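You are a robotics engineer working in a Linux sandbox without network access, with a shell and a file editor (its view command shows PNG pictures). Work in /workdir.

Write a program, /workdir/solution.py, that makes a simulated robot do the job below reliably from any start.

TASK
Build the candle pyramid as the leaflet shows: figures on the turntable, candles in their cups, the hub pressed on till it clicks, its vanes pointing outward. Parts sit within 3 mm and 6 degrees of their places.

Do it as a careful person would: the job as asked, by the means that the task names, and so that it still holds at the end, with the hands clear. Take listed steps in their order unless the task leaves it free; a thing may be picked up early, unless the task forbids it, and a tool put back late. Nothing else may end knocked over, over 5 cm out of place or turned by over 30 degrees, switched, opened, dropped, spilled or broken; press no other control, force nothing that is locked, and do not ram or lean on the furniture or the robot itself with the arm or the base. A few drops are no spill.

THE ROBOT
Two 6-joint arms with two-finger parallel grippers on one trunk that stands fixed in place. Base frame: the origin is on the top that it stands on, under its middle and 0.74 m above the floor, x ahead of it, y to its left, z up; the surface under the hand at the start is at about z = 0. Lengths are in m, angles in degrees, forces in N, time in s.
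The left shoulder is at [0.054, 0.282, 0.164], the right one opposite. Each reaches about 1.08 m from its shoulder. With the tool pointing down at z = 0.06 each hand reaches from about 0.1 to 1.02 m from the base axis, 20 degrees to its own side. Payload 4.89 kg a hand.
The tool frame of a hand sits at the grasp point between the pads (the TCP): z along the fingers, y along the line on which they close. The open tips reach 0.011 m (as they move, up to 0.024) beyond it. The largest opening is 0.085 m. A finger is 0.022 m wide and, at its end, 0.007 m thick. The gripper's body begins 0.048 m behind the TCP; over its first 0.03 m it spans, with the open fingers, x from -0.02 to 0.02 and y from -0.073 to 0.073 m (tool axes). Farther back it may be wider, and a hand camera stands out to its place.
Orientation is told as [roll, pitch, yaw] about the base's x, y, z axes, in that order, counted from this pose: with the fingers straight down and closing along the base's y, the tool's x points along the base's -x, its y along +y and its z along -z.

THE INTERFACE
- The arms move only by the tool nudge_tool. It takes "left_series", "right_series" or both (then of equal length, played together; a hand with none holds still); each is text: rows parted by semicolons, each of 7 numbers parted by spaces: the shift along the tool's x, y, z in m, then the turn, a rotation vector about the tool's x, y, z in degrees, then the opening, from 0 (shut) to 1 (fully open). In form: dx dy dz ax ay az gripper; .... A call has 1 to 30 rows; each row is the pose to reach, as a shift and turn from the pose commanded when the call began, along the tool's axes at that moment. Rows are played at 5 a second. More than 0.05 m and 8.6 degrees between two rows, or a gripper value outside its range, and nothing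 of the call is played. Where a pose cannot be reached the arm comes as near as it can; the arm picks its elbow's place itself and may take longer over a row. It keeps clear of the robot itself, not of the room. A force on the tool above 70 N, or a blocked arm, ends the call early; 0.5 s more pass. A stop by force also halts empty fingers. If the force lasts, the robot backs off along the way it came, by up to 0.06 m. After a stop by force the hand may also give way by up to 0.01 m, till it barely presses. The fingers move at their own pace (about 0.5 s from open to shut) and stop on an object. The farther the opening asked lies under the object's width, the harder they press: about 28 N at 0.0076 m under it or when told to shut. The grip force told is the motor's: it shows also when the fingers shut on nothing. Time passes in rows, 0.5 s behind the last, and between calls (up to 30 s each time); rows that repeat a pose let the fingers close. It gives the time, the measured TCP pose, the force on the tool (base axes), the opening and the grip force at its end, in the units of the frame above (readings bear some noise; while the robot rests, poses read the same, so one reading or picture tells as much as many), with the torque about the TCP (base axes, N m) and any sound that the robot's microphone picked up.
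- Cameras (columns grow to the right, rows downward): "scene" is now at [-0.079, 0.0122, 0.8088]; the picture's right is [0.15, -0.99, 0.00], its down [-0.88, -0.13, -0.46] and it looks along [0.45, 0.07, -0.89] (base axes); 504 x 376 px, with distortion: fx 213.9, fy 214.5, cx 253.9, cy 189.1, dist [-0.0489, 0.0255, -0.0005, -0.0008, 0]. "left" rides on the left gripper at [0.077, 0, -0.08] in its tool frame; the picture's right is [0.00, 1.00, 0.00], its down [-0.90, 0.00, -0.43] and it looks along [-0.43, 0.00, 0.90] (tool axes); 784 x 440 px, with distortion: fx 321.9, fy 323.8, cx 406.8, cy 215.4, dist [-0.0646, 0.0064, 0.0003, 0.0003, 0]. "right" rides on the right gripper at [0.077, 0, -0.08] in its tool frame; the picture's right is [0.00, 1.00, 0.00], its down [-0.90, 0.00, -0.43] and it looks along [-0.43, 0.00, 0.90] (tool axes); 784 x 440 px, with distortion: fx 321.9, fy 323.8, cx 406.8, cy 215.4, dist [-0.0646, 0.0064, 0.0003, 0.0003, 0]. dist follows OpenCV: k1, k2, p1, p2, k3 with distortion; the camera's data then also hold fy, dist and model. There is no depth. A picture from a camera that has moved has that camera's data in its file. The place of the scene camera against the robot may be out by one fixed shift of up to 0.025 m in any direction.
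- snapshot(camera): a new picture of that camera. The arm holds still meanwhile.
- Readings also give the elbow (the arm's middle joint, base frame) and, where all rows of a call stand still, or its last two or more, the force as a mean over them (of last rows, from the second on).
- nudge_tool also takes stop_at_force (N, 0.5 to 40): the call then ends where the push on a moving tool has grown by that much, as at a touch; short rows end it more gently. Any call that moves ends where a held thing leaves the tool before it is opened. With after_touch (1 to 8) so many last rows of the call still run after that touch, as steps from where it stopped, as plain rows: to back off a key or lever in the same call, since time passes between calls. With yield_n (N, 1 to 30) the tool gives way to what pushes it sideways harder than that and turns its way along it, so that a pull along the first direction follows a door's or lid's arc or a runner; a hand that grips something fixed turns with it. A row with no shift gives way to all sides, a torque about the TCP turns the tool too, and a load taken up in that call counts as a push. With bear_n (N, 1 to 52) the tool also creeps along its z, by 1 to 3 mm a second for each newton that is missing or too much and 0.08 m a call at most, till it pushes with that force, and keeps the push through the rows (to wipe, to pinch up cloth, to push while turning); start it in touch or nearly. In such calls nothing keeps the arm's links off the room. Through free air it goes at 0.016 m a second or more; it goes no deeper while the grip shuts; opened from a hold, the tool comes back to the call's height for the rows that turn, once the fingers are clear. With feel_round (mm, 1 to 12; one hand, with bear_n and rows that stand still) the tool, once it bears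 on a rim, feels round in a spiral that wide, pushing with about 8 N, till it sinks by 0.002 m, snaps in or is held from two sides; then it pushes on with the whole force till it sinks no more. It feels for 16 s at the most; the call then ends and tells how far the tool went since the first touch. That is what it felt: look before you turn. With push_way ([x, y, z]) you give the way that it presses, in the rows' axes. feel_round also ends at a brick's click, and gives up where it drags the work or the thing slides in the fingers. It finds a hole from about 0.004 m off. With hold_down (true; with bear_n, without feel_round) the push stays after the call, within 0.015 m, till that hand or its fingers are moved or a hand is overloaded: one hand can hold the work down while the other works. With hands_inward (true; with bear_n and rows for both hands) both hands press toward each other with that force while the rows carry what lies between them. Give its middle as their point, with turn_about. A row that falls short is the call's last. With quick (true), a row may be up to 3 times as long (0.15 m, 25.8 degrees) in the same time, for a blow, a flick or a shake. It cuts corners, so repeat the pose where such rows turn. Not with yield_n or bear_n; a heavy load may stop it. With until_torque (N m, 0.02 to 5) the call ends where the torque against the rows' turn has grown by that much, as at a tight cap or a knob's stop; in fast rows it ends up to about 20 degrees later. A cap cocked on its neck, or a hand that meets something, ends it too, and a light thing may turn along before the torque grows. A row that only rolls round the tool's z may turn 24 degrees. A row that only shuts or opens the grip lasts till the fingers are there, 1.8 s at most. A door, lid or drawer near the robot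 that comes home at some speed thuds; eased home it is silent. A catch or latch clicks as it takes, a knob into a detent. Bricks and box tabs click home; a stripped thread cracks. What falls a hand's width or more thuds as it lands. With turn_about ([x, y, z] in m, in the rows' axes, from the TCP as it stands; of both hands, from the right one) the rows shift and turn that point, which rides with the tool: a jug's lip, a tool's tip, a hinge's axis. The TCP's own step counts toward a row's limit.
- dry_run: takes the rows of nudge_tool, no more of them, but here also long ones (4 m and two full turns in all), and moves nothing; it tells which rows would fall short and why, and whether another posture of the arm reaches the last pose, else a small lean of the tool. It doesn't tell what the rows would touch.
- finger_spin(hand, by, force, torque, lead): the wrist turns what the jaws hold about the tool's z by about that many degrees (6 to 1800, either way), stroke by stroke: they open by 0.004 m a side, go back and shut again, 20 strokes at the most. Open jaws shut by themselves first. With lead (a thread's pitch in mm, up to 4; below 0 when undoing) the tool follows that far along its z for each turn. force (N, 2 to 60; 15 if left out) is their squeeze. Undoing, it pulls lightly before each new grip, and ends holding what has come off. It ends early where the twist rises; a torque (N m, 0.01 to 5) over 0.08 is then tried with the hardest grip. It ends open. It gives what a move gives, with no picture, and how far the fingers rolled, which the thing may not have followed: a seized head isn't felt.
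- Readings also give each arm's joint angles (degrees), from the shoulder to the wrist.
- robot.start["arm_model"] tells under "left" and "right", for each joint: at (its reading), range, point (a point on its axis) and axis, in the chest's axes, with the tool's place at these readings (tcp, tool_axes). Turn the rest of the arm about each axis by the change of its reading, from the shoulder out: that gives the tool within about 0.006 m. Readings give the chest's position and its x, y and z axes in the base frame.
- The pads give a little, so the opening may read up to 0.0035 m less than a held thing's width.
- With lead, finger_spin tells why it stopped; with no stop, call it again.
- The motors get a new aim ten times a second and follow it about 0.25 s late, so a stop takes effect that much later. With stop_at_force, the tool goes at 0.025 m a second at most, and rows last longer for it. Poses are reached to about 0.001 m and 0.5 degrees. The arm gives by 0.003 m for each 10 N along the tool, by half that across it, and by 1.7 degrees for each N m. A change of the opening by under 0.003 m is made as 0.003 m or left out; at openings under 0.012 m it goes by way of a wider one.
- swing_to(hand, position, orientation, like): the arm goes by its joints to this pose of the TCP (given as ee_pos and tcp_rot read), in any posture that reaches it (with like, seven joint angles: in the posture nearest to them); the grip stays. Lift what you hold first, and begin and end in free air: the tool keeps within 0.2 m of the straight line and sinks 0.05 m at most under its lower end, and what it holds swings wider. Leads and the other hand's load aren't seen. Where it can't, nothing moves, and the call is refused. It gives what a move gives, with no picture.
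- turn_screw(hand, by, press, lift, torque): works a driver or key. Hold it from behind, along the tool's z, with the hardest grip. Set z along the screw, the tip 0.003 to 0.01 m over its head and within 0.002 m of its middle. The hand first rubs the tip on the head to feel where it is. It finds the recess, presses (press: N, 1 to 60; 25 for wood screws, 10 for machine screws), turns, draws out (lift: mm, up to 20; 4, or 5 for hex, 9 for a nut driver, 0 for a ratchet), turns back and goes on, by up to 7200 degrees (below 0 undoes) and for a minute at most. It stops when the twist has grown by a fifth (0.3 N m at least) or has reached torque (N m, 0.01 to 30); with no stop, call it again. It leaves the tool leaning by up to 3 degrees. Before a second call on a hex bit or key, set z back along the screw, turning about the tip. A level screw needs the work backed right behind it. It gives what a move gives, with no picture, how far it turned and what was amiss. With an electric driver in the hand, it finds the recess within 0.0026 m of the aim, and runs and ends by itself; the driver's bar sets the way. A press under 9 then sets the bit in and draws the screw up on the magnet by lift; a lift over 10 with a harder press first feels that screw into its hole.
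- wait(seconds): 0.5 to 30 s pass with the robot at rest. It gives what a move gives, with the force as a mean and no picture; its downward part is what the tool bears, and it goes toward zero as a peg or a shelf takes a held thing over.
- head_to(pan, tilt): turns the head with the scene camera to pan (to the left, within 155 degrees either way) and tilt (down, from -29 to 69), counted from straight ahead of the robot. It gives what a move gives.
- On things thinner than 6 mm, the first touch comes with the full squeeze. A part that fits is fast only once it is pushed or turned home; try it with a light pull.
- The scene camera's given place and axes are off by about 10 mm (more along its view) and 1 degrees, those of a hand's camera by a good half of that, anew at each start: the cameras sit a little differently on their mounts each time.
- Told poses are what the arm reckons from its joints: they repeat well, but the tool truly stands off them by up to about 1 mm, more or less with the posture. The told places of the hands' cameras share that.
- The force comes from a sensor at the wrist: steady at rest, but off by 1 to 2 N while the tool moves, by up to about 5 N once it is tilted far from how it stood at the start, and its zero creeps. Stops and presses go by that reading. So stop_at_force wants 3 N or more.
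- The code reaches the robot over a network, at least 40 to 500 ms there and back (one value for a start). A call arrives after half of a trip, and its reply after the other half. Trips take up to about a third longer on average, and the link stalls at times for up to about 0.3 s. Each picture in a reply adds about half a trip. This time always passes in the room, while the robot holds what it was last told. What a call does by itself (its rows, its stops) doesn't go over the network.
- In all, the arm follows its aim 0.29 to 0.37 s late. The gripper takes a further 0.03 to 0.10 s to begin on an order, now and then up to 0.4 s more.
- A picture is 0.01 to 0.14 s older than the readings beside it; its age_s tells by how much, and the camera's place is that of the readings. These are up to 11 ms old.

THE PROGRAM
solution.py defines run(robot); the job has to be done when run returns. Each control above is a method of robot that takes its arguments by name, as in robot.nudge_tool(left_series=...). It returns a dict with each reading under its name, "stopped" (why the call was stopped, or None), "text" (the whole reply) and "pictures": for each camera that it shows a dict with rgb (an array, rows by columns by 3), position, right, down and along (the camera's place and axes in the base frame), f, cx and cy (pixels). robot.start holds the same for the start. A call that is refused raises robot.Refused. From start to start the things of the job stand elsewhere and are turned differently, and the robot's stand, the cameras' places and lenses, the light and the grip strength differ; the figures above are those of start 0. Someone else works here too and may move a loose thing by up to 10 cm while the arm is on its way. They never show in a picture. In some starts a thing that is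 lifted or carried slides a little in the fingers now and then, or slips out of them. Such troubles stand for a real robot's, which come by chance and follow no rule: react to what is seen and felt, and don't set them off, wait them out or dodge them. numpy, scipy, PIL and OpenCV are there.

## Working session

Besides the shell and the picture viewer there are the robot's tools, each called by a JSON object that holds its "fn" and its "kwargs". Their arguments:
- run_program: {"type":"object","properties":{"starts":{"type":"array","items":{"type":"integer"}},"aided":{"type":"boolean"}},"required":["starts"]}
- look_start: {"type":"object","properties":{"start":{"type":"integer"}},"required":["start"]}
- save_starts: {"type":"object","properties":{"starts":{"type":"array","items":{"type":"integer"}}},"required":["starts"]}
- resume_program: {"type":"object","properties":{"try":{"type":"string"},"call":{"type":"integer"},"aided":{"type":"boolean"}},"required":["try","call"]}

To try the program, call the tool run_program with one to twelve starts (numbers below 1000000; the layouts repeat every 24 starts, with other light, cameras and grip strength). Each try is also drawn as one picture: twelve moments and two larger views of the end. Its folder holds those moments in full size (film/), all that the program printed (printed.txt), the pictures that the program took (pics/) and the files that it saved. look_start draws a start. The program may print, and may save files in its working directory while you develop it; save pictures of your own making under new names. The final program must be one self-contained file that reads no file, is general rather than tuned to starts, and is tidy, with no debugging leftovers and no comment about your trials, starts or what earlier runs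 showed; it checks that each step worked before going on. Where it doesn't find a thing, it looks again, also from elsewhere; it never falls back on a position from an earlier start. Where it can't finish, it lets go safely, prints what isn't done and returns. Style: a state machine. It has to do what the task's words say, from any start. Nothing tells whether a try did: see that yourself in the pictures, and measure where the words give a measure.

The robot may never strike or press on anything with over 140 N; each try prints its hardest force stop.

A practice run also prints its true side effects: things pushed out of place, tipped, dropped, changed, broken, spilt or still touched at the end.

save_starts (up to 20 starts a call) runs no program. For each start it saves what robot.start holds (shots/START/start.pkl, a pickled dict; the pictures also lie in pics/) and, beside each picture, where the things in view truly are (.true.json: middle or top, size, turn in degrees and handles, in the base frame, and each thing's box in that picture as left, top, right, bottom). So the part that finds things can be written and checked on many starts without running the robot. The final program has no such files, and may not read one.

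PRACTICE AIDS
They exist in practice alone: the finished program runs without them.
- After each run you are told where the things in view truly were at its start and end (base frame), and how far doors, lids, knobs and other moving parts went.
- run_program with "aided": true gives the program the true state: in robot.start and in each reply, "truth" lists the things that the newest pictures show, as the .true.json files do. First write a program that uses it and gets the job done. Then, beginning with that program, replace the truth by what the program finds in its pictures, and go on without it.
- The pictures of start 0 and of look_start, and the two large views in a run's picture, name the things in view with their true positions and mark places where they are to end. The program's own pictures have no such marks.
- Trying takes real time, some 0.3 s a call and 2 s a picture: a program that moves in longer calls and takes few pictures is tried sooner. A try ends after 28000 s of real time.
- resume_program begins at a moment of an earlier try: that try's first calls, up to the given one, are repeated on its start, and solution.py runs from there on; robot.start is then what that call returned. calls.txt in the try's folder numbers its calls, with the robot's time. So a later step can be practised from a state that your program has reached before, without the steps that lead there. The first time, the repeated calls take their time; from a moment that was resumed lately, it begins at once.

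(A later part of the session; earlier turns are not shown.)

```bash
cd /workdir && ls && wc -l src/* && cat src/a_geometry.py src/b_shapes.py
```

```text
__pycache__
build.sh
cal0.npy
cal0.py
conv.py
dev.sh
devlib.py
drop.txt
dv.py
exp1.txt
gs.py
harness.py
inv.py
kin.py
lg.sh
lib.py
mont.py
pics
plan_test.py
pm.py
pt.sh
runs
shapefit.py
shots
sl.py
slide_test.py
solution.py
src
src_028
st.sh
start0
sub.py
t.py
t2.py
t3.py
t4.py
t5.py
t6.py
t7.py
t8.py
t9.py
tips.py
top.py
v
vis0.py
vw
why.py
  134 src/a_geometry.py
  211 src/b_shapes.py
  466 src/c_vision.py
   89 src/d_kinematics.py
   93 src/e_arm.py
  135 src/f_room.py
  257 src/g_cell.py
  171 src/h_steps.py
  304 src/j_job.py
 1860 total
"""Builds the candle pyramid in the order of its leaflet.

The hand cameras are calibrated on the base's sockets. Parts are found by fitting
their outlines to the pictures. One hand carries a part while the other watches it
from the side; the part is lined up in both views, lowered by touch and checked.
Lengths are in metres unless a table says millimetres; poses are 4 x 4 matrices.
"""
import bisect
import collections
import copy
import enum
import functools
import itertools

import cv2
import numpy as np
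from scipy.spatial import ConvexHull, cKDTree
from scipy.spatial.transform import Rotation

MM = 0.001
UP = np.array([0.0, 0.0, 1.0])
DICE = np.random.default_rng(0)


# ---------------------------------------------------------------- poses

def shift(x=0.0, y=0.0, z=0.0):
    pose = np.eye(4)
    pose[:3, 3] = x, y, z
    return pose


def turn(axis, degrees):
    pose = np.eye(4)
    i, j = {"x": (1, 2), "y": (2, 0), "z": (0, 1)}[axis]
    c, s = np.cos(np.radians(degrees)), np.sin(np.radians(degrees))
    pose[i, i], pose[i, j], pose[j, i], pose[j, j] = c, -s, s, c
    return pose


def inverse(pose):
    return np.linalg.inv(pose)


def apply(pose, points):
    """Points (n, 3) carried by one pose or by a stack of poses."""
    return points @ np.swapaxes(pose[..., :3, :3], -1, -2) + pose[..., None, :3, 3]


def point(pose, local):
    return pose[:3, :3] @ local + pose[:3, 3]


def length(vectors):
    return np.sqrt(np.einsum("...i,...i", vectors, vectors))


def unit(vectors):
    return vectors / (length(vectors)[..., None] + 1e-12)


def motion(step, pivot):
    """The motion(s) that turn about a pivot by step[3:] (radians) and shift by step[:3]."""
    step = np.asarray(step, float)
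    rotation = Rotation.from_rotvec(step[..., 3:]).as_matrix()
    result = np.zeros(step.shape[:-1] + (4, 4))
    result[..., :3, :3] = rotation
    result[..., :3, 3] = step[..., :3] + pivot - rotation @ pivot
    result[..., 3, 3] = 1.0
    return result


def difference(start, end, local=np.zeros(3)):
    """The step that takes a point of one pose, and its axes, to the other pose."""
    rotation = Rotation.from_matrix(end[:3, :3] @ start[:3, :3].T).as_rotvec()
    return np.r_[point(end, local) - point(start, local), rotation]


def line(start, end, shares):
    """Poses at these shares of the straight way between two poses."""
    return motion(np.outer(shares, difference(start, end)), start[:3, 3]) @ start


def angle_between(a, b):
    return np.degrees(np.arccos(np.clip(np.sum(unit(a) * unit(b), -1), -1.0, 1.0)))


def heading(pose):
    return np.degrees(np.arctan2(pose[1, 0], pose[0, 0]))


def aligned(pose, goal):
    """The goal's place and z axis, reached from a pose by the least turn."""
    axis = unit(np.cross(pose[:3, 2], goal[:3, 2]))
    swing = axis * np.radians(angle_between(pose[:3, 2], goal[:3, 2]))
    return motion(np.r_[goal[:3, 3] - pose[:3, 3], swing], pose[:3, 3]) @ pose


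def spread(reach, step):
    count = int(round(reach / step))
    return np.arange(-count, count + 1) * step


TOOL_DOWN = np.diag([-1.0, 1.0, -1.0, 1.0])
CAMERA_IN_TOOL = shift(0.077, 0.0, -0.08) @ turn("y", -25.5) @ turn("z", 90)


def tool_pose(place, yaw=0.0, pitch=0.0):
    return shift(*place) @ turn("z", yaw) @ turn("y", pitch) @ TOOL_DOWN


def viewing_pose(target, distance, yaw, pitch):
    """The tool pose whose camera has the target in its middle."""
    pose = tool_pose(target, yaw, pitch)
    pose[:3, 3] -= pose[:3, :3] @ point(CAMERA_IN_TOOL, UP * distance)
    return pose


def shifted(pose, way, *distances):
    return [shift(*way * distance) @ pose for distance in distances]


def backed_off(pose, *distances):
    return shifted(pose, -pose[:3, 2], *distances)


def raised(pose, *heights):
    return shifted(pose, UP, *heights)


def spins(count):
    return [turn("z", 360 * k / count) for k in range(count)]



# ---------------------------------------------------------------- shapes of the parts

def thinned(points, spacing):
    """The first of the points in each cell of a grid."""
    cells = np.floor(points[:, :3] / spacing) @ [1.0, 1e4, 1e8]
    return points[np.unique(cells, return_index=True)[1]]


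class Solid:
    """A convex piece of one colour, given by its corners in millimetres."""

    def __init__(self, colour, corners):
        hull = ConvexHull(np.array(corners, float) * MM)
        self.colour = colour
        self.corners = hull.points[hull.vertices]
        self.planes = np.unique(hull.equations.round(6), axis=0)
        self.low, self.high = self.corners.min(0), self.corners.max(0)
        self.middle = (self.low + self.high) / 2
        self.area, self.faces = hull.area, hull.points[hull.simplices]

    def skin(self):
        """Points all over the surface."""
        spacing = np.clip(np.sqrt(self.area) / 14, 0.005, 0.018)
        count = int(length(self.high - self.low) / spacing) + 2
        shares = np.array([(i, j, count - i - j) for i in range(count + 1) for j in range(count + 1 - i)]) / count
        return thinned(np.r_[self.corners, (shares @ self.faces).reshape(-1, 3)], spacing)

    def distance(self, points):
        result = length(np.maximum(np.abs(points - self.middle) - (self.high - self.low) / 2, 0.0))
        if len(self.planes) > 6:
            near = result < 0.03
            result[near] = np.maximum(result[near], (points[near] @ self.planes[:, :3].T + self.planes[:, 3]).max(1))
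        return result

    def crossing(self, origins, rays):
        """How far along each ray it enters the solid; infinite where it misses."""
        depth = origins @ self.planes[:, :3].T + self.planes[:, 3] + 0.15 * MM
        rate = rays @ self.planes[:, :3].T + 1e-12
        enter = np.where(rate < 0, -depth / rate, 0.0).max(1)
        leave = np.where(rate > 0, -depth / rate, np.inf).min(1)
        return np.where((0 < enter) & (enter < leave), enter, np.inf)


def circle(radius, z, x=0.0, y=0.0):
    count = int(np.clip(2 * radius, 16, 64))
    angles = np.arange(count) * 2 * np.pi / count
    radius *= 1 + (np.pi / count) ** 2 / 4
    return np.c_[x + radius * np.cos(angles), y + radius * np.sin(angles), np.full(count, z)]


def lathe(colour, profile, x=0.0, y=0.0):
    """A turned solid from (height, radius) pairs."""
    return Solid(colour, np.concatenate([circle(radius, z, x, y) for z, radius in profile]))


def drum(colour, radius, low, high, x=0.0, y=0.0):
    return lathe(colour, [(low, radius), (high, radius)], x, y)


def ball(colour, radius, centre, low, high):
    angles = np.linspace(*np.arcsin((np.array([low, high]) - centre) / radius), 8)
    return lathe(colour, zip(centre + radius * np.sin(angles), radius * np.cos(angles)))


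def brick(colour, *ranges):
    return Solid(colour, list(itertools.product(*ranges)))


class Kind:
    """What a thing looks like. Its first solid is the one that is looked for first.

    rims are edges on its flat faces, anticlockwise as seen from outside. turns tells in how many
    ways it looks the same about its z axis (0: round). stands are the ways in which it is laid
    out and lies those in which it may come to rest after a fall: (roll, pitch, millimetres up).
    """

    def __init__(self, name, count, solids, rims=(), turns=0, stands=((0, 0, 0),), lies=(), convincing=0.58):
        self.name, self.count, self.solids, self.turns, self.convincing = name, count, solids, turns, convincing
        self.rims = [np.array(rim) * MM for rim in rims]
        self.corners = np.concatenate([solid.corners for solid in solids])
        self.middle = (self.corners.min(0) + self.corners.max(0)) / 2
        self.radius = length(self.corners - self.middle).max()
        self.stands, self.lies = ([self.resting(*way) for way in ways] for ways in (stands, lies))

    def skin(self):
        return np.concatenate([solid.skin() for solid in self.solids])

    def resting(self, roll, pitch, height):
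        pose = turn("y", pitch) @ turn("x", roll)
        return shift(z=height * MM - apply(pose, self.corners)[:, 2].min()) @ pose


CUPS = [(x, y) for x in (55.15, -55.15) for y in (55.15, -55.15)]
SOCKETS = [(72.0, 0.0), (-72.0, 0.0)]
PEGS = [(0.0, -33.0), (0.0, 33.0)]
VANE_HOLE = np.array([[3.6, 3.6, 0], [-3.6, 3.6, 0], [-3.6, -3.6, 0], [3.6, -3.6, 0]]) + [17.5, 0, 24]
BLADE = np.array([[x, side * y, z] for x, y in ((32, 7.6), (91, 19.3), (98, 16.1), (101.7, 9.9))
                  for side in (-1, 1) for z in (-1, 1)])

BASE = Kind("base", 1,
            [lathe("walnut", [(0, 96), (12, 96), (16, 92)]), drum("brass", 10.1, 16, 34)]
            + [drum("brass", 10.6, 16, 29, *at) for at in CUPS]
            + [drum("wood", 11.1, 16, 32, *at) for at in SOCKETS],
            [circle(radius, 34) for radius in (10.1, 2.8)]
            + [circle(radius, 29, *at) for at in CUPS for radius in (10.6, 6.9)]
            + [circle(radius, 32, *at) for at in SOCKETS for radius in (11.1, 4.8)], turns=2)
TURNTABLE = Kind("turntable", 1,
                 [drum("white", 51.7, 21.5, 27.5), lathe("wood", [(27.5, 6.9), (111, 6.9), (117, 3)]),
                  lathe("steel", [(0, 2), (2, 3), (21.5, 3)]), lathe("steel", [(117, 3), (195, 3), (200, 1.2)])]
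                 + [lathe("wood", [(27.5, 2.4), (36.5, 2.4), (38, 1.4)], *at) for at in PEGS],
                 turns=2, stands=[(0, 0, 8), (0, 0, 0), (0, 23.4, 0)], lies=[(0, 106.5, 0)])
SNOWMAN = Kind("snowman", 1,
               [lathe("black", [(35.5, 5.9), (45, 6.45)]), drum("black", 9.4, 34, 35.5), drum("red", 8.75, 18.6, 22),
                ball("snow", 12.5, 9.1, 0, 21), ball("snow", 9.05, 27, 22, 34.5)],
               lies=[(0, 98, 0), (0, 180, 0)], convincing=0.5)
FIR = Kind("fir", 1,
           [lathe("green", [(13, 14.3), (15.1, 14.3), (27, 6.7)]), lathe("green", [(27, 11.4), (29, 11.4), (40, 4.9)]),
            lathe("green", [(40, 8.4), (42, 8.4), (56, 0.8)]), drum("wood", 8.9, 0, 13)],
           lies=[(0, 102, 0)])
POST = Kind("post", 2,
            [lathe("wood", [(42, 7), (85, 8), (128, 7)]), drum("wood", 7.9, 16, 30), drum("wood", 7.9, 141, 158),
             lathe("wood", [(30, 7), (36, 8.1), (42, 7)]), lathe("wood", [(128, 7), (134.5, 8.1), (141, 7)]),
             lathe("wood", [(0.3, 4), (1.8, 4.8), (16, 4.8)]), lathe("wood", [(158, 5), (168.2, 5), (170.3, 3.7)])],
            stands=[(0, 0, 8)], lies=[(0, 90, 0)])
CROSSBAR = Kind("crossbar", 1,
                [brick("walnut", (-72, 72), (-9, 9), (0, 12))] + [drum("walnut", 12.7, 0, 12, x) for x in (-72, 0, 72)],
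                [circle(radius, 12, x) for x, radius in ((-72, 5.1), (0, 3.3), (72, 5.1))],
                turns=2, lies=[(90, 0, 0)])
CANDLE = Kind("candle", 4, [lathe("red", [(0, 5.3), (2.5, 6.8), (66, 6.8), (72, 2)])],
              stands=[(0, 0, 8)], lies=[(0, 90, 0)])
HUB = Kind("hub", 1, [drum("red", 25.5, 8, 24), drum("red", 8, 0, 8)],
           [apply(turn("z", 60 * k), VANE_HOLE) for k in range(6)], turns=6, lies=[(0, 90, 0), (0, 180, 0)])
VANE = Kind("vane", 6,
            [Solid("pale wood", apply(turn("x", 31.4), BLADE) + [0, 0, 18]),
             brick("wood", (-4, 42), (-4, 4), (12, 24)), brick("wood", (-3.3, 3.3), (-3.3, 3.3), (0, 12))],
            turns=1, stands=[(-3.5, 16, 0)], lies=[(-38, 17, 0), (-34, 8, 0), (-86, -7, 0), (148, 0, 0)])
BLOCK = Kind("block", 1, [brick("wood", (-40, 40), (-40, 40), (0, 26))], turns=4, convincing=0.5)
LONG_RACK = Kind("long rack", 6, [brick("wood", (-23.5, 23.5), (-28, 28), (0, 24))], turns=2)
VANE_RACK = Kind("vane rack", 6, [brick("wood", (-31.5, 31.5), (-30, 30), (0, 20.5))], turns=2)
LEAFLET = Kind("leaflet", 1, [Solid("white", [(x, y, z) for x, z in ((0, 0), (4, 0), (150, 262), (147, 264))
                                              for y in (-211, 211)])], turns=1, convincing=0.3)
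PROP = Kind("leaflet's prop", 1, [Solid("white", [(x, y, z) for x, z in ((0, 0), (195, 0), (115, 200))
                                                  for y in (-211, 211)])])
MAST = Kind("mast", 1,
            [drum("black", 56, 0, 42), brick("black", (-38, 38), (-38, 38), (42, 89)),
             brick("black", (-130, 72), (-27, 27), (89, 108)), drum("black", 105, 720, 880, -125),
             Solid("black", np.r_[circle(24, 108, -3), circle(35, 730, -150)])])
PALM = Kind("palm", 2, [brick("black", (back, front), (-y, y), (low, high)) for back, front, y, low, high in (
    (-20, 20, 70, -80, -48), (-34, 34, 44, -100, -78), (-55, -30, 18, -125, -82),
    (62, 102, 20, -120, -78), (30, 80, 20, -130, -96))] + [drum("black", 41, -260, -100)])


def finger_tip(width):
    """How far the finger tips stand beyond the grasp point at an opening, both in millimetres."""
    return np.sqrt(57.15 ** 2 - (width / 2 - 5) ** 2) - 33


@functools.lru_cache(None)
def hand_kinds(width):
    """The pads, the finger links and the palm in the tool frame, opened by whole millimetres."""
    half, tip = width / 2, finger_tip(width)
    pads = [(11, half, half + 7.5, tip - 5, tip), (11, half, half + 14, tip - 37, tip - 5)]
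    links = [(17, half + 1, half + 32, tip - 54, tip - 37), (19.5, min(half + 3, 12), min(half + 52, 73), -80, tip - 54)]
    return [Kind("fingers", 2, [brick("black", (-x, x), (side * near, side * far), (low, high))
                                for x, near, far, low, high in bricks for side in (-1, 1)])
            for bricks in (pads, links)] + [PALM]


def nearest_alike(kind, pose, near):
    """Of the poses in which a thing looks as it does at one, the nearest to another."""
    if not kind.turns:
        return aligned(near, pose)
    return max((pose @ spin for spin in spins(kind.turns)), key=lambda each: each[:3, 0] @ near[:3, 0])


class Thing:
    """Something of a known kind at a pose. It moves with its host: the part or the arm that carries it.

    Once it is built in, rest is how it sits on its host when nothing pushes it.
    """

    def __init__(self, kind, pose):
        self.kind, self.local = kind, pose
        self.host = self.rest = None

    @property
    def pose(self):
        return self.host.pose @ self.local if self.host else self.local

    @pose.setter
    def pose(self, pose):
        self.local = inverse(self.host.pose) @ pose if self.host else pose

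    def attach(self, host):
        self.host, self.pose = host, self.pose

    def rides_on(self, other):
        return self is other or isinstance(self.host, Thing) and self.host.rides_on(other)

    @property
    def middle(self):
        return point(self.pose, self.kind.middle)

    @property
    def frame(self):
        """The axes in which its doubt is told."""
        return shift(*self.pose[:3, 3]) @ turn("z", heading(self.pose))
```

```bash
cd /workdir && cat src/h_steps.py
```

```text
# ---------------------------------------------------------------- the steps of the leaflet

# A way to grip a part: the point between the pads, the width there and how far the finger tips pass it
# (millimetres), the best lean of the tool against the part, and the tool's turn about the part's x (degrees).
Grip = collections.namedtuple("Grip", "at width depth lean roll", defaults=[0])
GRIPS = {
    TURNTABLE: [Grip((0, 0, 172), 6, 10, -15), Grip((0, 0, 95), 14, 10, -45)],
    SNOWMAN: [Grip((0, 0, 11), 25, 5, -30), Grip((0, 0, 31), 18, 8, -30)],
    FIR: [Grip((0, 0, 14.5), 28.6, 6, -30), Grip((0, 0, 28), 22.6, 6, -30)],
    POST: [Grip((0, 0, 149), 16, 18, -15), Grip((0, 0, 85), 15.6, 4, -45)],
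    CROSSBAR: [Grip((0, 0, 9), 25.4, 6, 0), Grip((30, 0, 9), 18, 6, 0), Grip((0, 0, 6), 12, 6, 0, 90)],
    CANDLE: [Grip((0, 0, 50), 13.6, 14, -30), Grip((0, 0, 33), 13.6, 4, -45)],
    HUB: [Grip((0, 0, 16), 52, 8, -15)],
    VANE: [Grip((18, 0, 18), 8, 4, 0), Grip((18, 0, 18), 12, 4, 0, 90)],
}
# The roll and pitch in which a part is let go so that it falls the right way up, or nearer to that.
RIGHTING = {VANE: [(-34, 25), (-100, 30)], HUB: [(0, 0), (0, 55), (0, 90)], CROSSBAR: [(0, 0), (45, 0)]}
LEANS = spread(180, 7.5)[1:]
MOST_TILT, MOST_SLOPE, MOST_RIGHTING = 70, 15, 36
PAD_GAP, DROP = 0.0025, 0.012


def grip_spins(kind):
    return np.array(spins({VANE: 1, CROSSBAR: 2}.get(kind, 24)))


def is_steep(tools):
    return angle_between(tools[:, :3, 2], -UP) < MOST_TILT


@functools.cache
def holds(kind):
    """(awkwardness, grip, tool pose in the part's frame) wherever the pads alone touch the part."""
    result = []
    for (rank, grip), lean, back in itertools.product(enumerate(GRIPS[kind]), LEANS, range(1 + (kind is VANE))):
        tool = shift(*np.array(grip.at) * MM) @ turn("x", grip.roll) @ tool_pose((0, 0, 0), 180 * back, lean)
        tool = tool @ shift(z=(grip.depth - finger_tip(grip.width)) * MM)
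        skin = apply(inverse(tool), kind.skin)
        if all(solid.distance(skin).min() > (TIGHT if body is PALM else 0.0)
               for body in hand_kinds(round(grip.width) + 4) for solid in body.solids):
            result.append((1.5 * rank + abs(lean - grip.lean) / 25 + 0.6 * back, grip, tool))
    return result


class Grasp:
    """A way to take a part, and how awkward it is.

    pick and tool are the tool's poses in the part's frame before and after the pads shut. end is the
    pose that it brings the part to, and stopover where it lays the part down, if not on its seat.
    """

    def __init__(self, arm, tool, grip, cost):
        self.arm, self.tool, self.width, self.cost = arm, tool, grip.width * MM, cost
        self.centre = (finger_tip(grip.width) - grip.depth) * MM * UP
        self.most_righting = MOST_RIGHTING / (3 if grip.roll else 1)
        self.pick = self.way = self.opening = self.end = self.stopover = None
        self.uses = 0

    def suit_ground(self, room, part):
        """Keeps the pads off what the part lies on: they take it less deep, and roll a vane up as they shut."""
        pose = part.pose @ self.tool
        slope = 90 - angle_between(pose[:3, 1], UP)
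        righting = (slope - np.clip(slope, -MOST_SLOPE, MOST_SLOPE)) * (part.kind is VANE)
        roll = np.radians(righting) * unit(np.cross(UP, pose[:3, 1]))
        pose = motion(np.r_[0, 0, 0, roll], point(pose, self.centre)) @ pose
        pads = np.concatenate([hand_kinds(round((self.width + spare) / MM))[0].corners for spare in (0, PICK_SPARES[1])])
        upward = unit(pose[2, :3] * [1, 0, 1])
        rise = max(0.0, PAD_GAP - room.heights(apply(pose, pads)).min()) / (upward @ pose[2, :3])
        self.tool, self.pick = (each @ shift(*upward * rise) for each in (self.tool, inverse(part.pose) @ pose))
        self.cost += rise / 0.005 + (abs(slope) + max(0.0, angle_between(pose[:3, 2], -UP) - 45)) / 15
        return abs(righting) < self.most_righting and np.max((self.centre - pads) @ upward) - rise > MM

    def plan_way_in(self, room, part):
        """Chooses the side from which the hand comes, and how wide open it is. Tells whether there is any."""
        pose, least = part.pose @ self.pick, np.inf
        for (narrow, spare), (aslant, way) in itertools.product(enumerate(PICK_SPARES), enumerate((-pose[:3, 2], UP))):
            cost = 0.8 * narrow + 0.3 * aslant
            if cost < least:
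                cost += room.strain(shifted(pose, way, 0.0, 0.03, STANDOFF) + raised(pose, LIFT), self.width + spare)
            if cost < least:
                least, self.way, self.opening = cost, way, self.width + spare
        self.cost += least + abs(room.linkage.joints(pose[None])[0][0, 5]) / 20
        return least < np.inf


class Step:
    """A kind of part, the kind that takes it, its seat there and how deep it goes in (millimetres).

    push is the force that it needs, and sag the angle by which it hangs in its seat.
    """

    def __init__(self, kind, host, place, depth, angle=0, push=0, sag=0):
        self.kind, self.host, self.depth, self.push = kind, host, depth * MM, push
        self.local = turn("z", angle) @ shift(*np.array(place) * MM)
        self.rest = self.local @ turn("y", sag)
        self.part = None

    def seat(self, cell):
        return cell.all(self.host)[0].pose @ self.local

    def seats(self, cell):
        return self.seat(cell) @ np.array(spins(self.kind.turns or 24))

    def seat_for(self, cell, part):
        return nearest_alike(self.kind, self.seat(cell), part.pose)

    def is_seated(self, cell, part):
        miss = difference(self.seat_for(cell, part), part.pose)
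        return length(miss[:3]) < 0.0025 and np.degrees(length(miss[3:5 if self.kind in SPINNING else 6])) < 5.5

    def complete(self, cell, part):
        part.attach(cell.all(self.host)[0])
        self.part, part.rest = part, self.rest

    def working_poses(self, tool):
        return backed_off(tool, 0.0, 0.03, STANDOFF) + raised(tool, self.depth + HOVER)

    def placing_cost(self, room, tool, width):
        """Leaning toward the watching arm, or turning the own camera to its line, costs extra."""
        sideways = 0.4 * abs(tool[1, 0]) + max(0.0, -tool[1, 2] * room.linkage.mirror[1])
        return room.strain(self.working_poses(tool), width + RELEASE_SPARE) + sideways

    def grasps(self, rooms, part, seats, whim=0):
        """Ways to take a part so that it can be put on one of the seats, the easiest first, give or take a whim."""
        @functools.cache
        def placing(arm, width, *tool):
            return self.placing_cost(rooms[arm], np.reshape(tool, (4, 4)), width)

        options = [(cost + whim * DICE.random() + (part.pose[1, 3] * arm.linkage.mirror[1] > 0), arm, grip, tool)
                   for arm in rooms for cost, grip, tool in holds(part.kind)]
        found = []
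        for cost, arm, grip, tool in sorted(options, key=lambda option: option[0]):
            while found and found[0].cost < cost:
                yield found.pop(0)
            tools = grip_spins(part.kind) @ tool
            for grasp in (Grasp(arm, each, grip, cost) for each in tools[is_steep(part.pose @ tools)]):
                ends = seats[is_steep(seats @ grasp.tool)]
                if len(ends) and grasp.suit_ground(rooms[arm], part):
                    costs = [placing(arm, grasp.width, *np.round(end @ grasp.tool, 6).flat) for end in ends]
                    grasp.end = ends[np.argmin(costs)]
                    grasp.cost += min(costs) + whim * DICE.random()
                    if grasp.cost < np.inf and grasp.plan_way_in(rooms[arm], part):
                        bisect.insort(found, grasp, key=lambda each: each.cost)
        yield from found

    def ease(self, rooms, part, seats):
        return -next((grasp.cost for grasp in self.grasps(rooms, part, seats)), np.inf)

    def ways_to_take(self, cell, part, whim):
        """Grasps that lead straight to the seat, and then such as lay the part down where it is easier to take."""
        rooms, kind, seats = cell.rooms(part), part.kind, self.seats(cell)
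        yield from itertools.islice(self.grasps(rooms, part, seats, whim), 10)
        for rest in [kind.resting(*angles, 0) for angles in RIGHTING.get(kind, ())] or kind.lies[:1]:
            centred = shift(*-point(rest, kind.middle)[:2]) @ rest
            stopovers = [shift(*spot) @ spin @ centred for spot in cell.free_spots(part) for spin in spins(8)]
            for stopover in sorted(stopovers, key=lambda pose: -self.ease(rooms, Thing(kind, pose), seats)):
                for grasp in itertools.islice(self.grasps(rooms, part, shift(z=DROP) @ stopover @ grip_spins(kind)), 2):
                    grasp.stopover = shift(z=-DROP) @ grasp.end
                    yield grasp


def leaflet_steps():
    return ([Step(TURNTABLE, BASE, (0, 0, 16), 18)]
            + [Step(kind, TURNTABLE, (*peg, 27.5), 10.5) for kind, peg in zip((SNOWMAN, FIR), PEGS)]
            + [Step(POST, BASE, (*socket, 16), 16) for socket in SOCKETS]
            + [Step(CROSSBAR, BASE, (0, 0, 170), 46)]
            + [Step(CANDLE, BASE, (*cup, 16), 13) for cup in CUPS]
            + [Step(HUB, TURNTABLE, (0, 0, 188.5), 11.5, push=30)]
            + [Step(VANE, HUB, (17.5, 0, 12.6), 12, angle, sag=4) for angle in (0, 180, 60, 240, 120, 300)])
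```

```bash
cd /workdir && cat src/j_job.py
```

```text
# ---------------------------------------------------------------- the job

MOST_SETBACKS, MOST_USES = 12, 3
TOUCH, NUDGE, HARDEST = 4, 10, 40
OVER_RIM, SEATED, POST_TENON = 0.003, 0.0015, 0.016
FEELERS = np.array([(0, 0), (0, 0), (0, 0.8), (0, -0.8), (0.8, 0), (-0.8, 0)]) * MM


class State(enum.Enum):
    SURVEY = enum.auto()
    CHOOSE = enum.auto()
    SEEK = enum.auto()
    APPROACH = enum.auto()
    GRIP = enum.auto()
    CARRY = enum.auto()
    LINE_UP = enum.auto()
    ENTER = enum.auto()
    BACK_OUT = enum.auto()
    THREAD = enum.auto()
    INSERT = enum.auto()
    RELEASE = enum.auto()
    PRESS = enum.auto()
    CHECK = enum.auto()
    RECOVER = enum.auto()
    INSPECT = enum.auto()
    SET_DOWN = enum.auto()
    FINISH = enum.auto()
    DONE = enum.auto()


class Job:
    """The state machine. Each state has the method of its name, which returns the next state."""

    def __init__(self, robot):
        self.robot, self.cell, self.steps = robot, Cell(robot), leaflet_steps()
        self.state = State.SURVEY
        self.step = self.part = self.grasp = self.origin = self.rim = self.entry = None
        self.last_seen = np.r_[SURE_TABLE.mean(0), 0.0]
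        self.misses = 0
        self.setbacks = collections.Counter()

    def advance(self):
        try:
            self.state = getattr(self, self.state.name.lower())()
        except (Setback, self.robot.Refused) as setback:
            print(f"{self.state.name}: {setback}")
            self.setbacks[self.step] += 1
            onward = State.RECOVER if self.setbacks[self.step] < MOST_SETBACKS else State.SET_DOWN
            self.state = {State.SET_DOWN: State.FINISH, State.FINISH: State.DONE}.get(self.state, onward)

    @property
    def arm(self):
        return self.grasp.arm

    @property
    def holding(self):
        return any(self.cell.load(arm) for arm in self.cell.arms)

    @property
    def clicked(self):
        return "snap" in self.arm.heard or "click" in self.arm.heard

    def survey(self):
        self.cell.survey()
        return State.CHOOSE

    def choose(self):
        self.step = next((step for step in self.steps if not step.part), None)
        if not self.step:
            return State.INSPECT
        return State.SEEK if self.cell.missing(PARTS) else State.APPROACH

    def seek(self):
        self.cell.seek(PARTS, self.last_seen * [1, 1, 0])
        return State.APPROACH if self.cell.loose(self.step.kind) else State.FINISH

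    def approach(self):
        cell = self.cell
        for arm in cell.arms:
            cell.park(arm)
        for self.part in self.most_urgent_first():
            ways = self.step.ways_to_take(cell, self.part, self.setbacks[self.step] // 2)
            for self.grasp in itertools.islice(ways, 20):
                tool = self.part.pose @ self.grasp.pick
                self.arm.open_to(self.grasp.opening)
                if cell.travel(self.arm, shifted(tool, self.grasp.way, STANDOFF), BARE, lambda goal: [tool]):
                    return State.GRIP
        raise Setback(f"there is no way to take the {self.step.kind.name}")

    def grip(self):
        cell, arm, part = self.cell, self.arm, self.part
        for ahead in ((STANDOFF, 0.0), (0.0,)):
            shots = [cell.look(arm)]
            settle(part, shots, cell.things, doubt(4, 0.3, 1, 5), (8, 5, 3, 1.5))
            if agreement(part, shots, cell.things, trust=1.5) < 0.8 * part.kind.convincing:
                self.lose_sight()
                raise Setback(f"the {part.kind.name} is not where it was")
            if not arm.slide(*shifted(part.pose @ self.grasp.pick, self.grasp.way, *ahead)):
                self.lose_sight()
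                raise Setback("the fingers met something")
        arm.open_to(0.0)
        if not 0.6 * self.grasp.width < arm.width < self.grasp.width + 0.004:
            self.lose_sight()
            raise Setback(f"the fingers shut to {arm.width / MM:.1f} mm")
        self.origin, arm.heard = part.pose, ""
        part.host, part.local = arm, inverse(self.grasp.tool)
        if not arm.slide(*raised(arm.aim, LIFT)):
            raise Setback(f"the {part.kind.name} does not come away")
        return State.CARRY if self.grasp.stopover is None else State.SET_DOWN

    def carry(self):
        cell, arm, step = self.cell, self.arm, self.step
        self.grasp.uses += 1
        cell.park(cell.other(arm))
        room, height = cell.room(arm), step.depth + HOVER
        tools = self.tool_for(step.seats(cell))
        costs = [step.placing_cost(room, tool, self.grasp.width) for tool in tools]
        goals = [raised(tools[index], height)[0] for index in np.argsort(costs) if costs[index] < np.inf]
        if not cell.travel(arm, goals, BARE, lambda goal: raised(goal, -height)):
            raise Setback("there is no way to the seat")
        if not cell.watch(arm, self.part, step.seat(cell), step.working_poses(*raised(arm.pose, -height))):
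            raise Setback("there is no place to watch from")
        self.misses, self.rim = 0, step.depth
        return State.LINE_UP

    def line_up(self):
        """Brings the part to just over the rim. The last bit is made by a tilt, which the arm does more finely."""
        arm, tilts = self.arm, self.part.kind is not CROSSBAR
        for near in np.linspace(0.8 if tilts else 0.45, 1.3, 7) * MM:
            self.measure(may_have_slid=True)
            goal = self.over_seat(self.rim) @ shift(*FEELERS[self.misses], OVER_RIM)
            miss = difference(self.part.pose, goal)
            if length(miss[:2]) < near and abs(miss[2]) < 1.5 * MM and length(miss[3:]) < near * (40 if tilts else 20):
                lever = self.part.pose[:3, 3] - arm.pose[:3, 3]
                tilt = np.cross(lever, miss[:3] * [1, 1, 0]) / (lever @ lever) * tilts
                self.entry = motion(np.r_[0, 0, 0, tilt], arm.aim[:3, 3]) @ arm.aim
                return State.ENTER
            if not arm.slide(*raised(self.tool_for(goal), max(0.0, -miss[2]), 0.0), force=TOUCH):
                break
        raise Setback(f"the {self.part.kind.name} does not line up")

    def enter(self):
        """Lowers the part past the rim. A crossbar that is caught at one end tips in the fingers unfelt."""
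        if not self.arm.slide(*raised(self.entry, 0.0, -2 * OVER_RIM), pace=MM, force=TOUCH):
            return State.BACK_OUT
        if self.part.kind is not CROSSBAR:
            return State.INSERT
        if self.rim > POST_TENON:
            return State.THREAD
        self.measure()
        return State.INSERT if angle_between(self.part.pose[:3, 2], UP) < 1.5 else State.BACK_OUT

    def back_out(self):
        self.arm.slide(self.entry)
        self.misses += 1
        if self.misses == len(FEELERS):
            raise Setback(f"the {self.part.kind.name} does not go in")
        return State.LINE_UP

    def thread(self):
        """Slides the crossbar down the axle to just over the posts."""
        if not self.arm.slide(self.tool_for(self.over_seat(POST_TENON + OVER_RIM)), pace=2 * MM, force=TOUCH):
            return State.BACK_OUT
        self.misses, self.rim = 0, POST_TENON
        return State.LINE_UP

    def insert(self):
        arm, slack = self.arm, SEATED * (2 if self.step.push else 1)
        arm.slide(self.tool_for(self.over_seat(-0.003)), pace=MM, force=TOUCH)
        if self.height() > slack:
            arm.slide(*raised(arm.aim, -self.height() - 0.005), pace=MM, force=NUDGE)
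        self.measure()
        return State.RELEASE if self.height() < slack else State.BACK_OUT

    def release(self):
        self.let_go()
        return State.PRESS if self.step.push else State.CHECK

    def press(self):
        """Presses on the middle of the part with the tips of the shut fingers, until it clicks."""
        arm = self.arm
        self.measure()
        top = point(self.part.pose, self.part.kind.corners.max(0) * UP)
        tools = [tool_pose(top + (finger_tip(0) + 10) * MM * UP, heading(arm.pose) + yaw) for yaw in (180, 135, 225, 0)]
        arm.open_to(0.0)
        if not self.step.is_seated(self.cell, self.part) or not self.cell.travel(arm, tools, BARE):
            raise Setback(f"the {self.part.kind.name} cannot be pressed as it sits")
        above = arm.aim
        for force in (self.step.push, HARDEST):
            arm.slide(*raised(above, -0.012 - force * 0.4 * MM), pace=MM, force=force)
            arm.slide(above, force=HARDEST)
            if self.clicked:
                arm.slide(*raised(above, 0.04))
                return State.CHECK
        raise Setback(f"the {self.part.kind.name} does not click")

    def check(self):
        self.measure()
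        if not self.step.is_seated(self.cell, self.part):
            raise Setback(f"the {self.part.kind.name} does not sit right")
        self.step.complete(self.cell, self.part)
        return State.CHOOSE

    def recover(self):
        cell = self.cell
        if self.holding:
            self.arm.open_to(0.0)
            if self.arm.width < 0.003:
                print(f"The {self.part.kind.name} has slipped out.")
                self.lose_sight()
        for arm in cell.arms:
            cell.withdraw(arm)
        return State.SURVEY if cell.floor else State.INSPECT

    def inspect(self):
        """Looks over all that is built, and opens the steps again whose parts are not in their places."""
        cell = self.cell
        cell.review()
        for step in self.steps:
            if step.part and not (step.part in cell.things and step.is_seated(cell, step.part)):
                print(f"The {step.kind.name} is no longer in its place.")
                step.part.attach(None)
                step.part = None
        if self.step and not self.step.part and self.part in cell.loose(self.step.kind) and cell.all(self.step.host):
            if self.clicked if self.step.push else self.step.is_seated(cell, self.part):
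                self.step.complete(cell, self.part)
        due = next((step for step in self.steps if not step.part), None)
        if self.holding:
            usable = due is self.step and self.grasp.stopover is None and self.grasp.uses < MOST_USES
            return State.CARRY if usable else State.SET_DOWN
        return State.CHOOSE if due else State.FINISH

    def set_down(self):
        """Lays a held part down at its stopover or where it was taken from, or else on a free spot."""
        cell = self.cell
        if self.holding:
            arm, pose = self.arm, self.origin if self.grasp.stopover is None else self.grasp.stopover
            poses = [pose] + [shift(*spot - pose[:2, 3]) @ pose for spot in cell.free_spots(self.part)]
            cell.withdraw(arm)
            cell.park(cell.other(arm))
            cell.travel(arm, (goal for each in poses for goal in raised(self.tool_for(each), 0.04, 0.1)), BARE)
            lowest = raised(arm.aim, (self.tool_for(pose) - arm.aim)[2, 3] - MM)[0]
            if arm.slide(*raised(lowest, 2 * DROP), force=TOUCH):
                arm.slide(lowest, pace=MM, force=TOUCH)
            self.let_go()
            self.lose_sight()
            self.setbacks[self.step] += 1
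        return State.CHOOSE if self.setbacks[self.step] < MOST_SETBACKS else State.FINISH

    def finish(self):
        left = [step.kind.name for step in self.steps if not step.part]
        print(f"Not in place: {', '.join(left)}." if left else "The pyramid is built.")
        for arm in self.cell.arms:
            self.cell.withdraw(arm)
            self.cell.park(arm)
        return State.DONE

    # What the states share.

    def most_urgent_first(self):
        """The parts that suit the step: first any that is in the way, then the hardest to take as the last of them."""
        parts = self.cell.loose(self.step.kind)
        *sooner, last = [step for step in self.steps if step.kind is self.step.kind and not step.part]
        later = copy.copy(self.cell)
        later.things = [thing for thing in later.things if thing not in parts]
        later.things += [Thing(step.kind, step.seat(later)) for step in sooner]
        if sooner:
            parts.sort(key=lambda part: last.ease(later.rooms(), part, last.seats(later)))
        return sorted(parts, key=self.cell.is_over_base, reverse=True)

    def measure(self, may_have_slid=False):
        """Fits the part and all that is built to a picture from each hand."""
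        cell, part = self.cell, self.part
        shots = [cell.look(arm) for arm in cell.arms]
        for gone in cell.track(shots, [part]):
            raise Setback(f"the {gone.kind.name} is not where it was")
        if may_have_slid:
            find_slid(part, self.arm.pose, shots, cell.things)
        if agreement(part, shots, cell.things) < 0.6 * part.kind.convincing:
            raise Setback(f"the {part.kind.name} is not where it should be")

    def let_go(self):
        self.part.attach(None)
        self.arm.open_to(self.arm.width + RELEASE_SPARE)
        self.arm.slide(*backed_off(self.arm.aim, STANDOFF))

    def lose_sight(self):
        self.last_seen = self.part.middle
        self.cell.forget(self.part)

    def tool_for(self, pose):
        return pose @ inverse(self.part.local)

    def height(self):
        return (self.part.pose - self.step.seat(self.cell))[2, 3]

    def over_seat(self, height):
        return self.step.seat_for(self.cell, self.part) @ shift(z=height)


def run(robot):
    job = Job(robot)
    while job.state is not State.DONE:
        job.advance()
```

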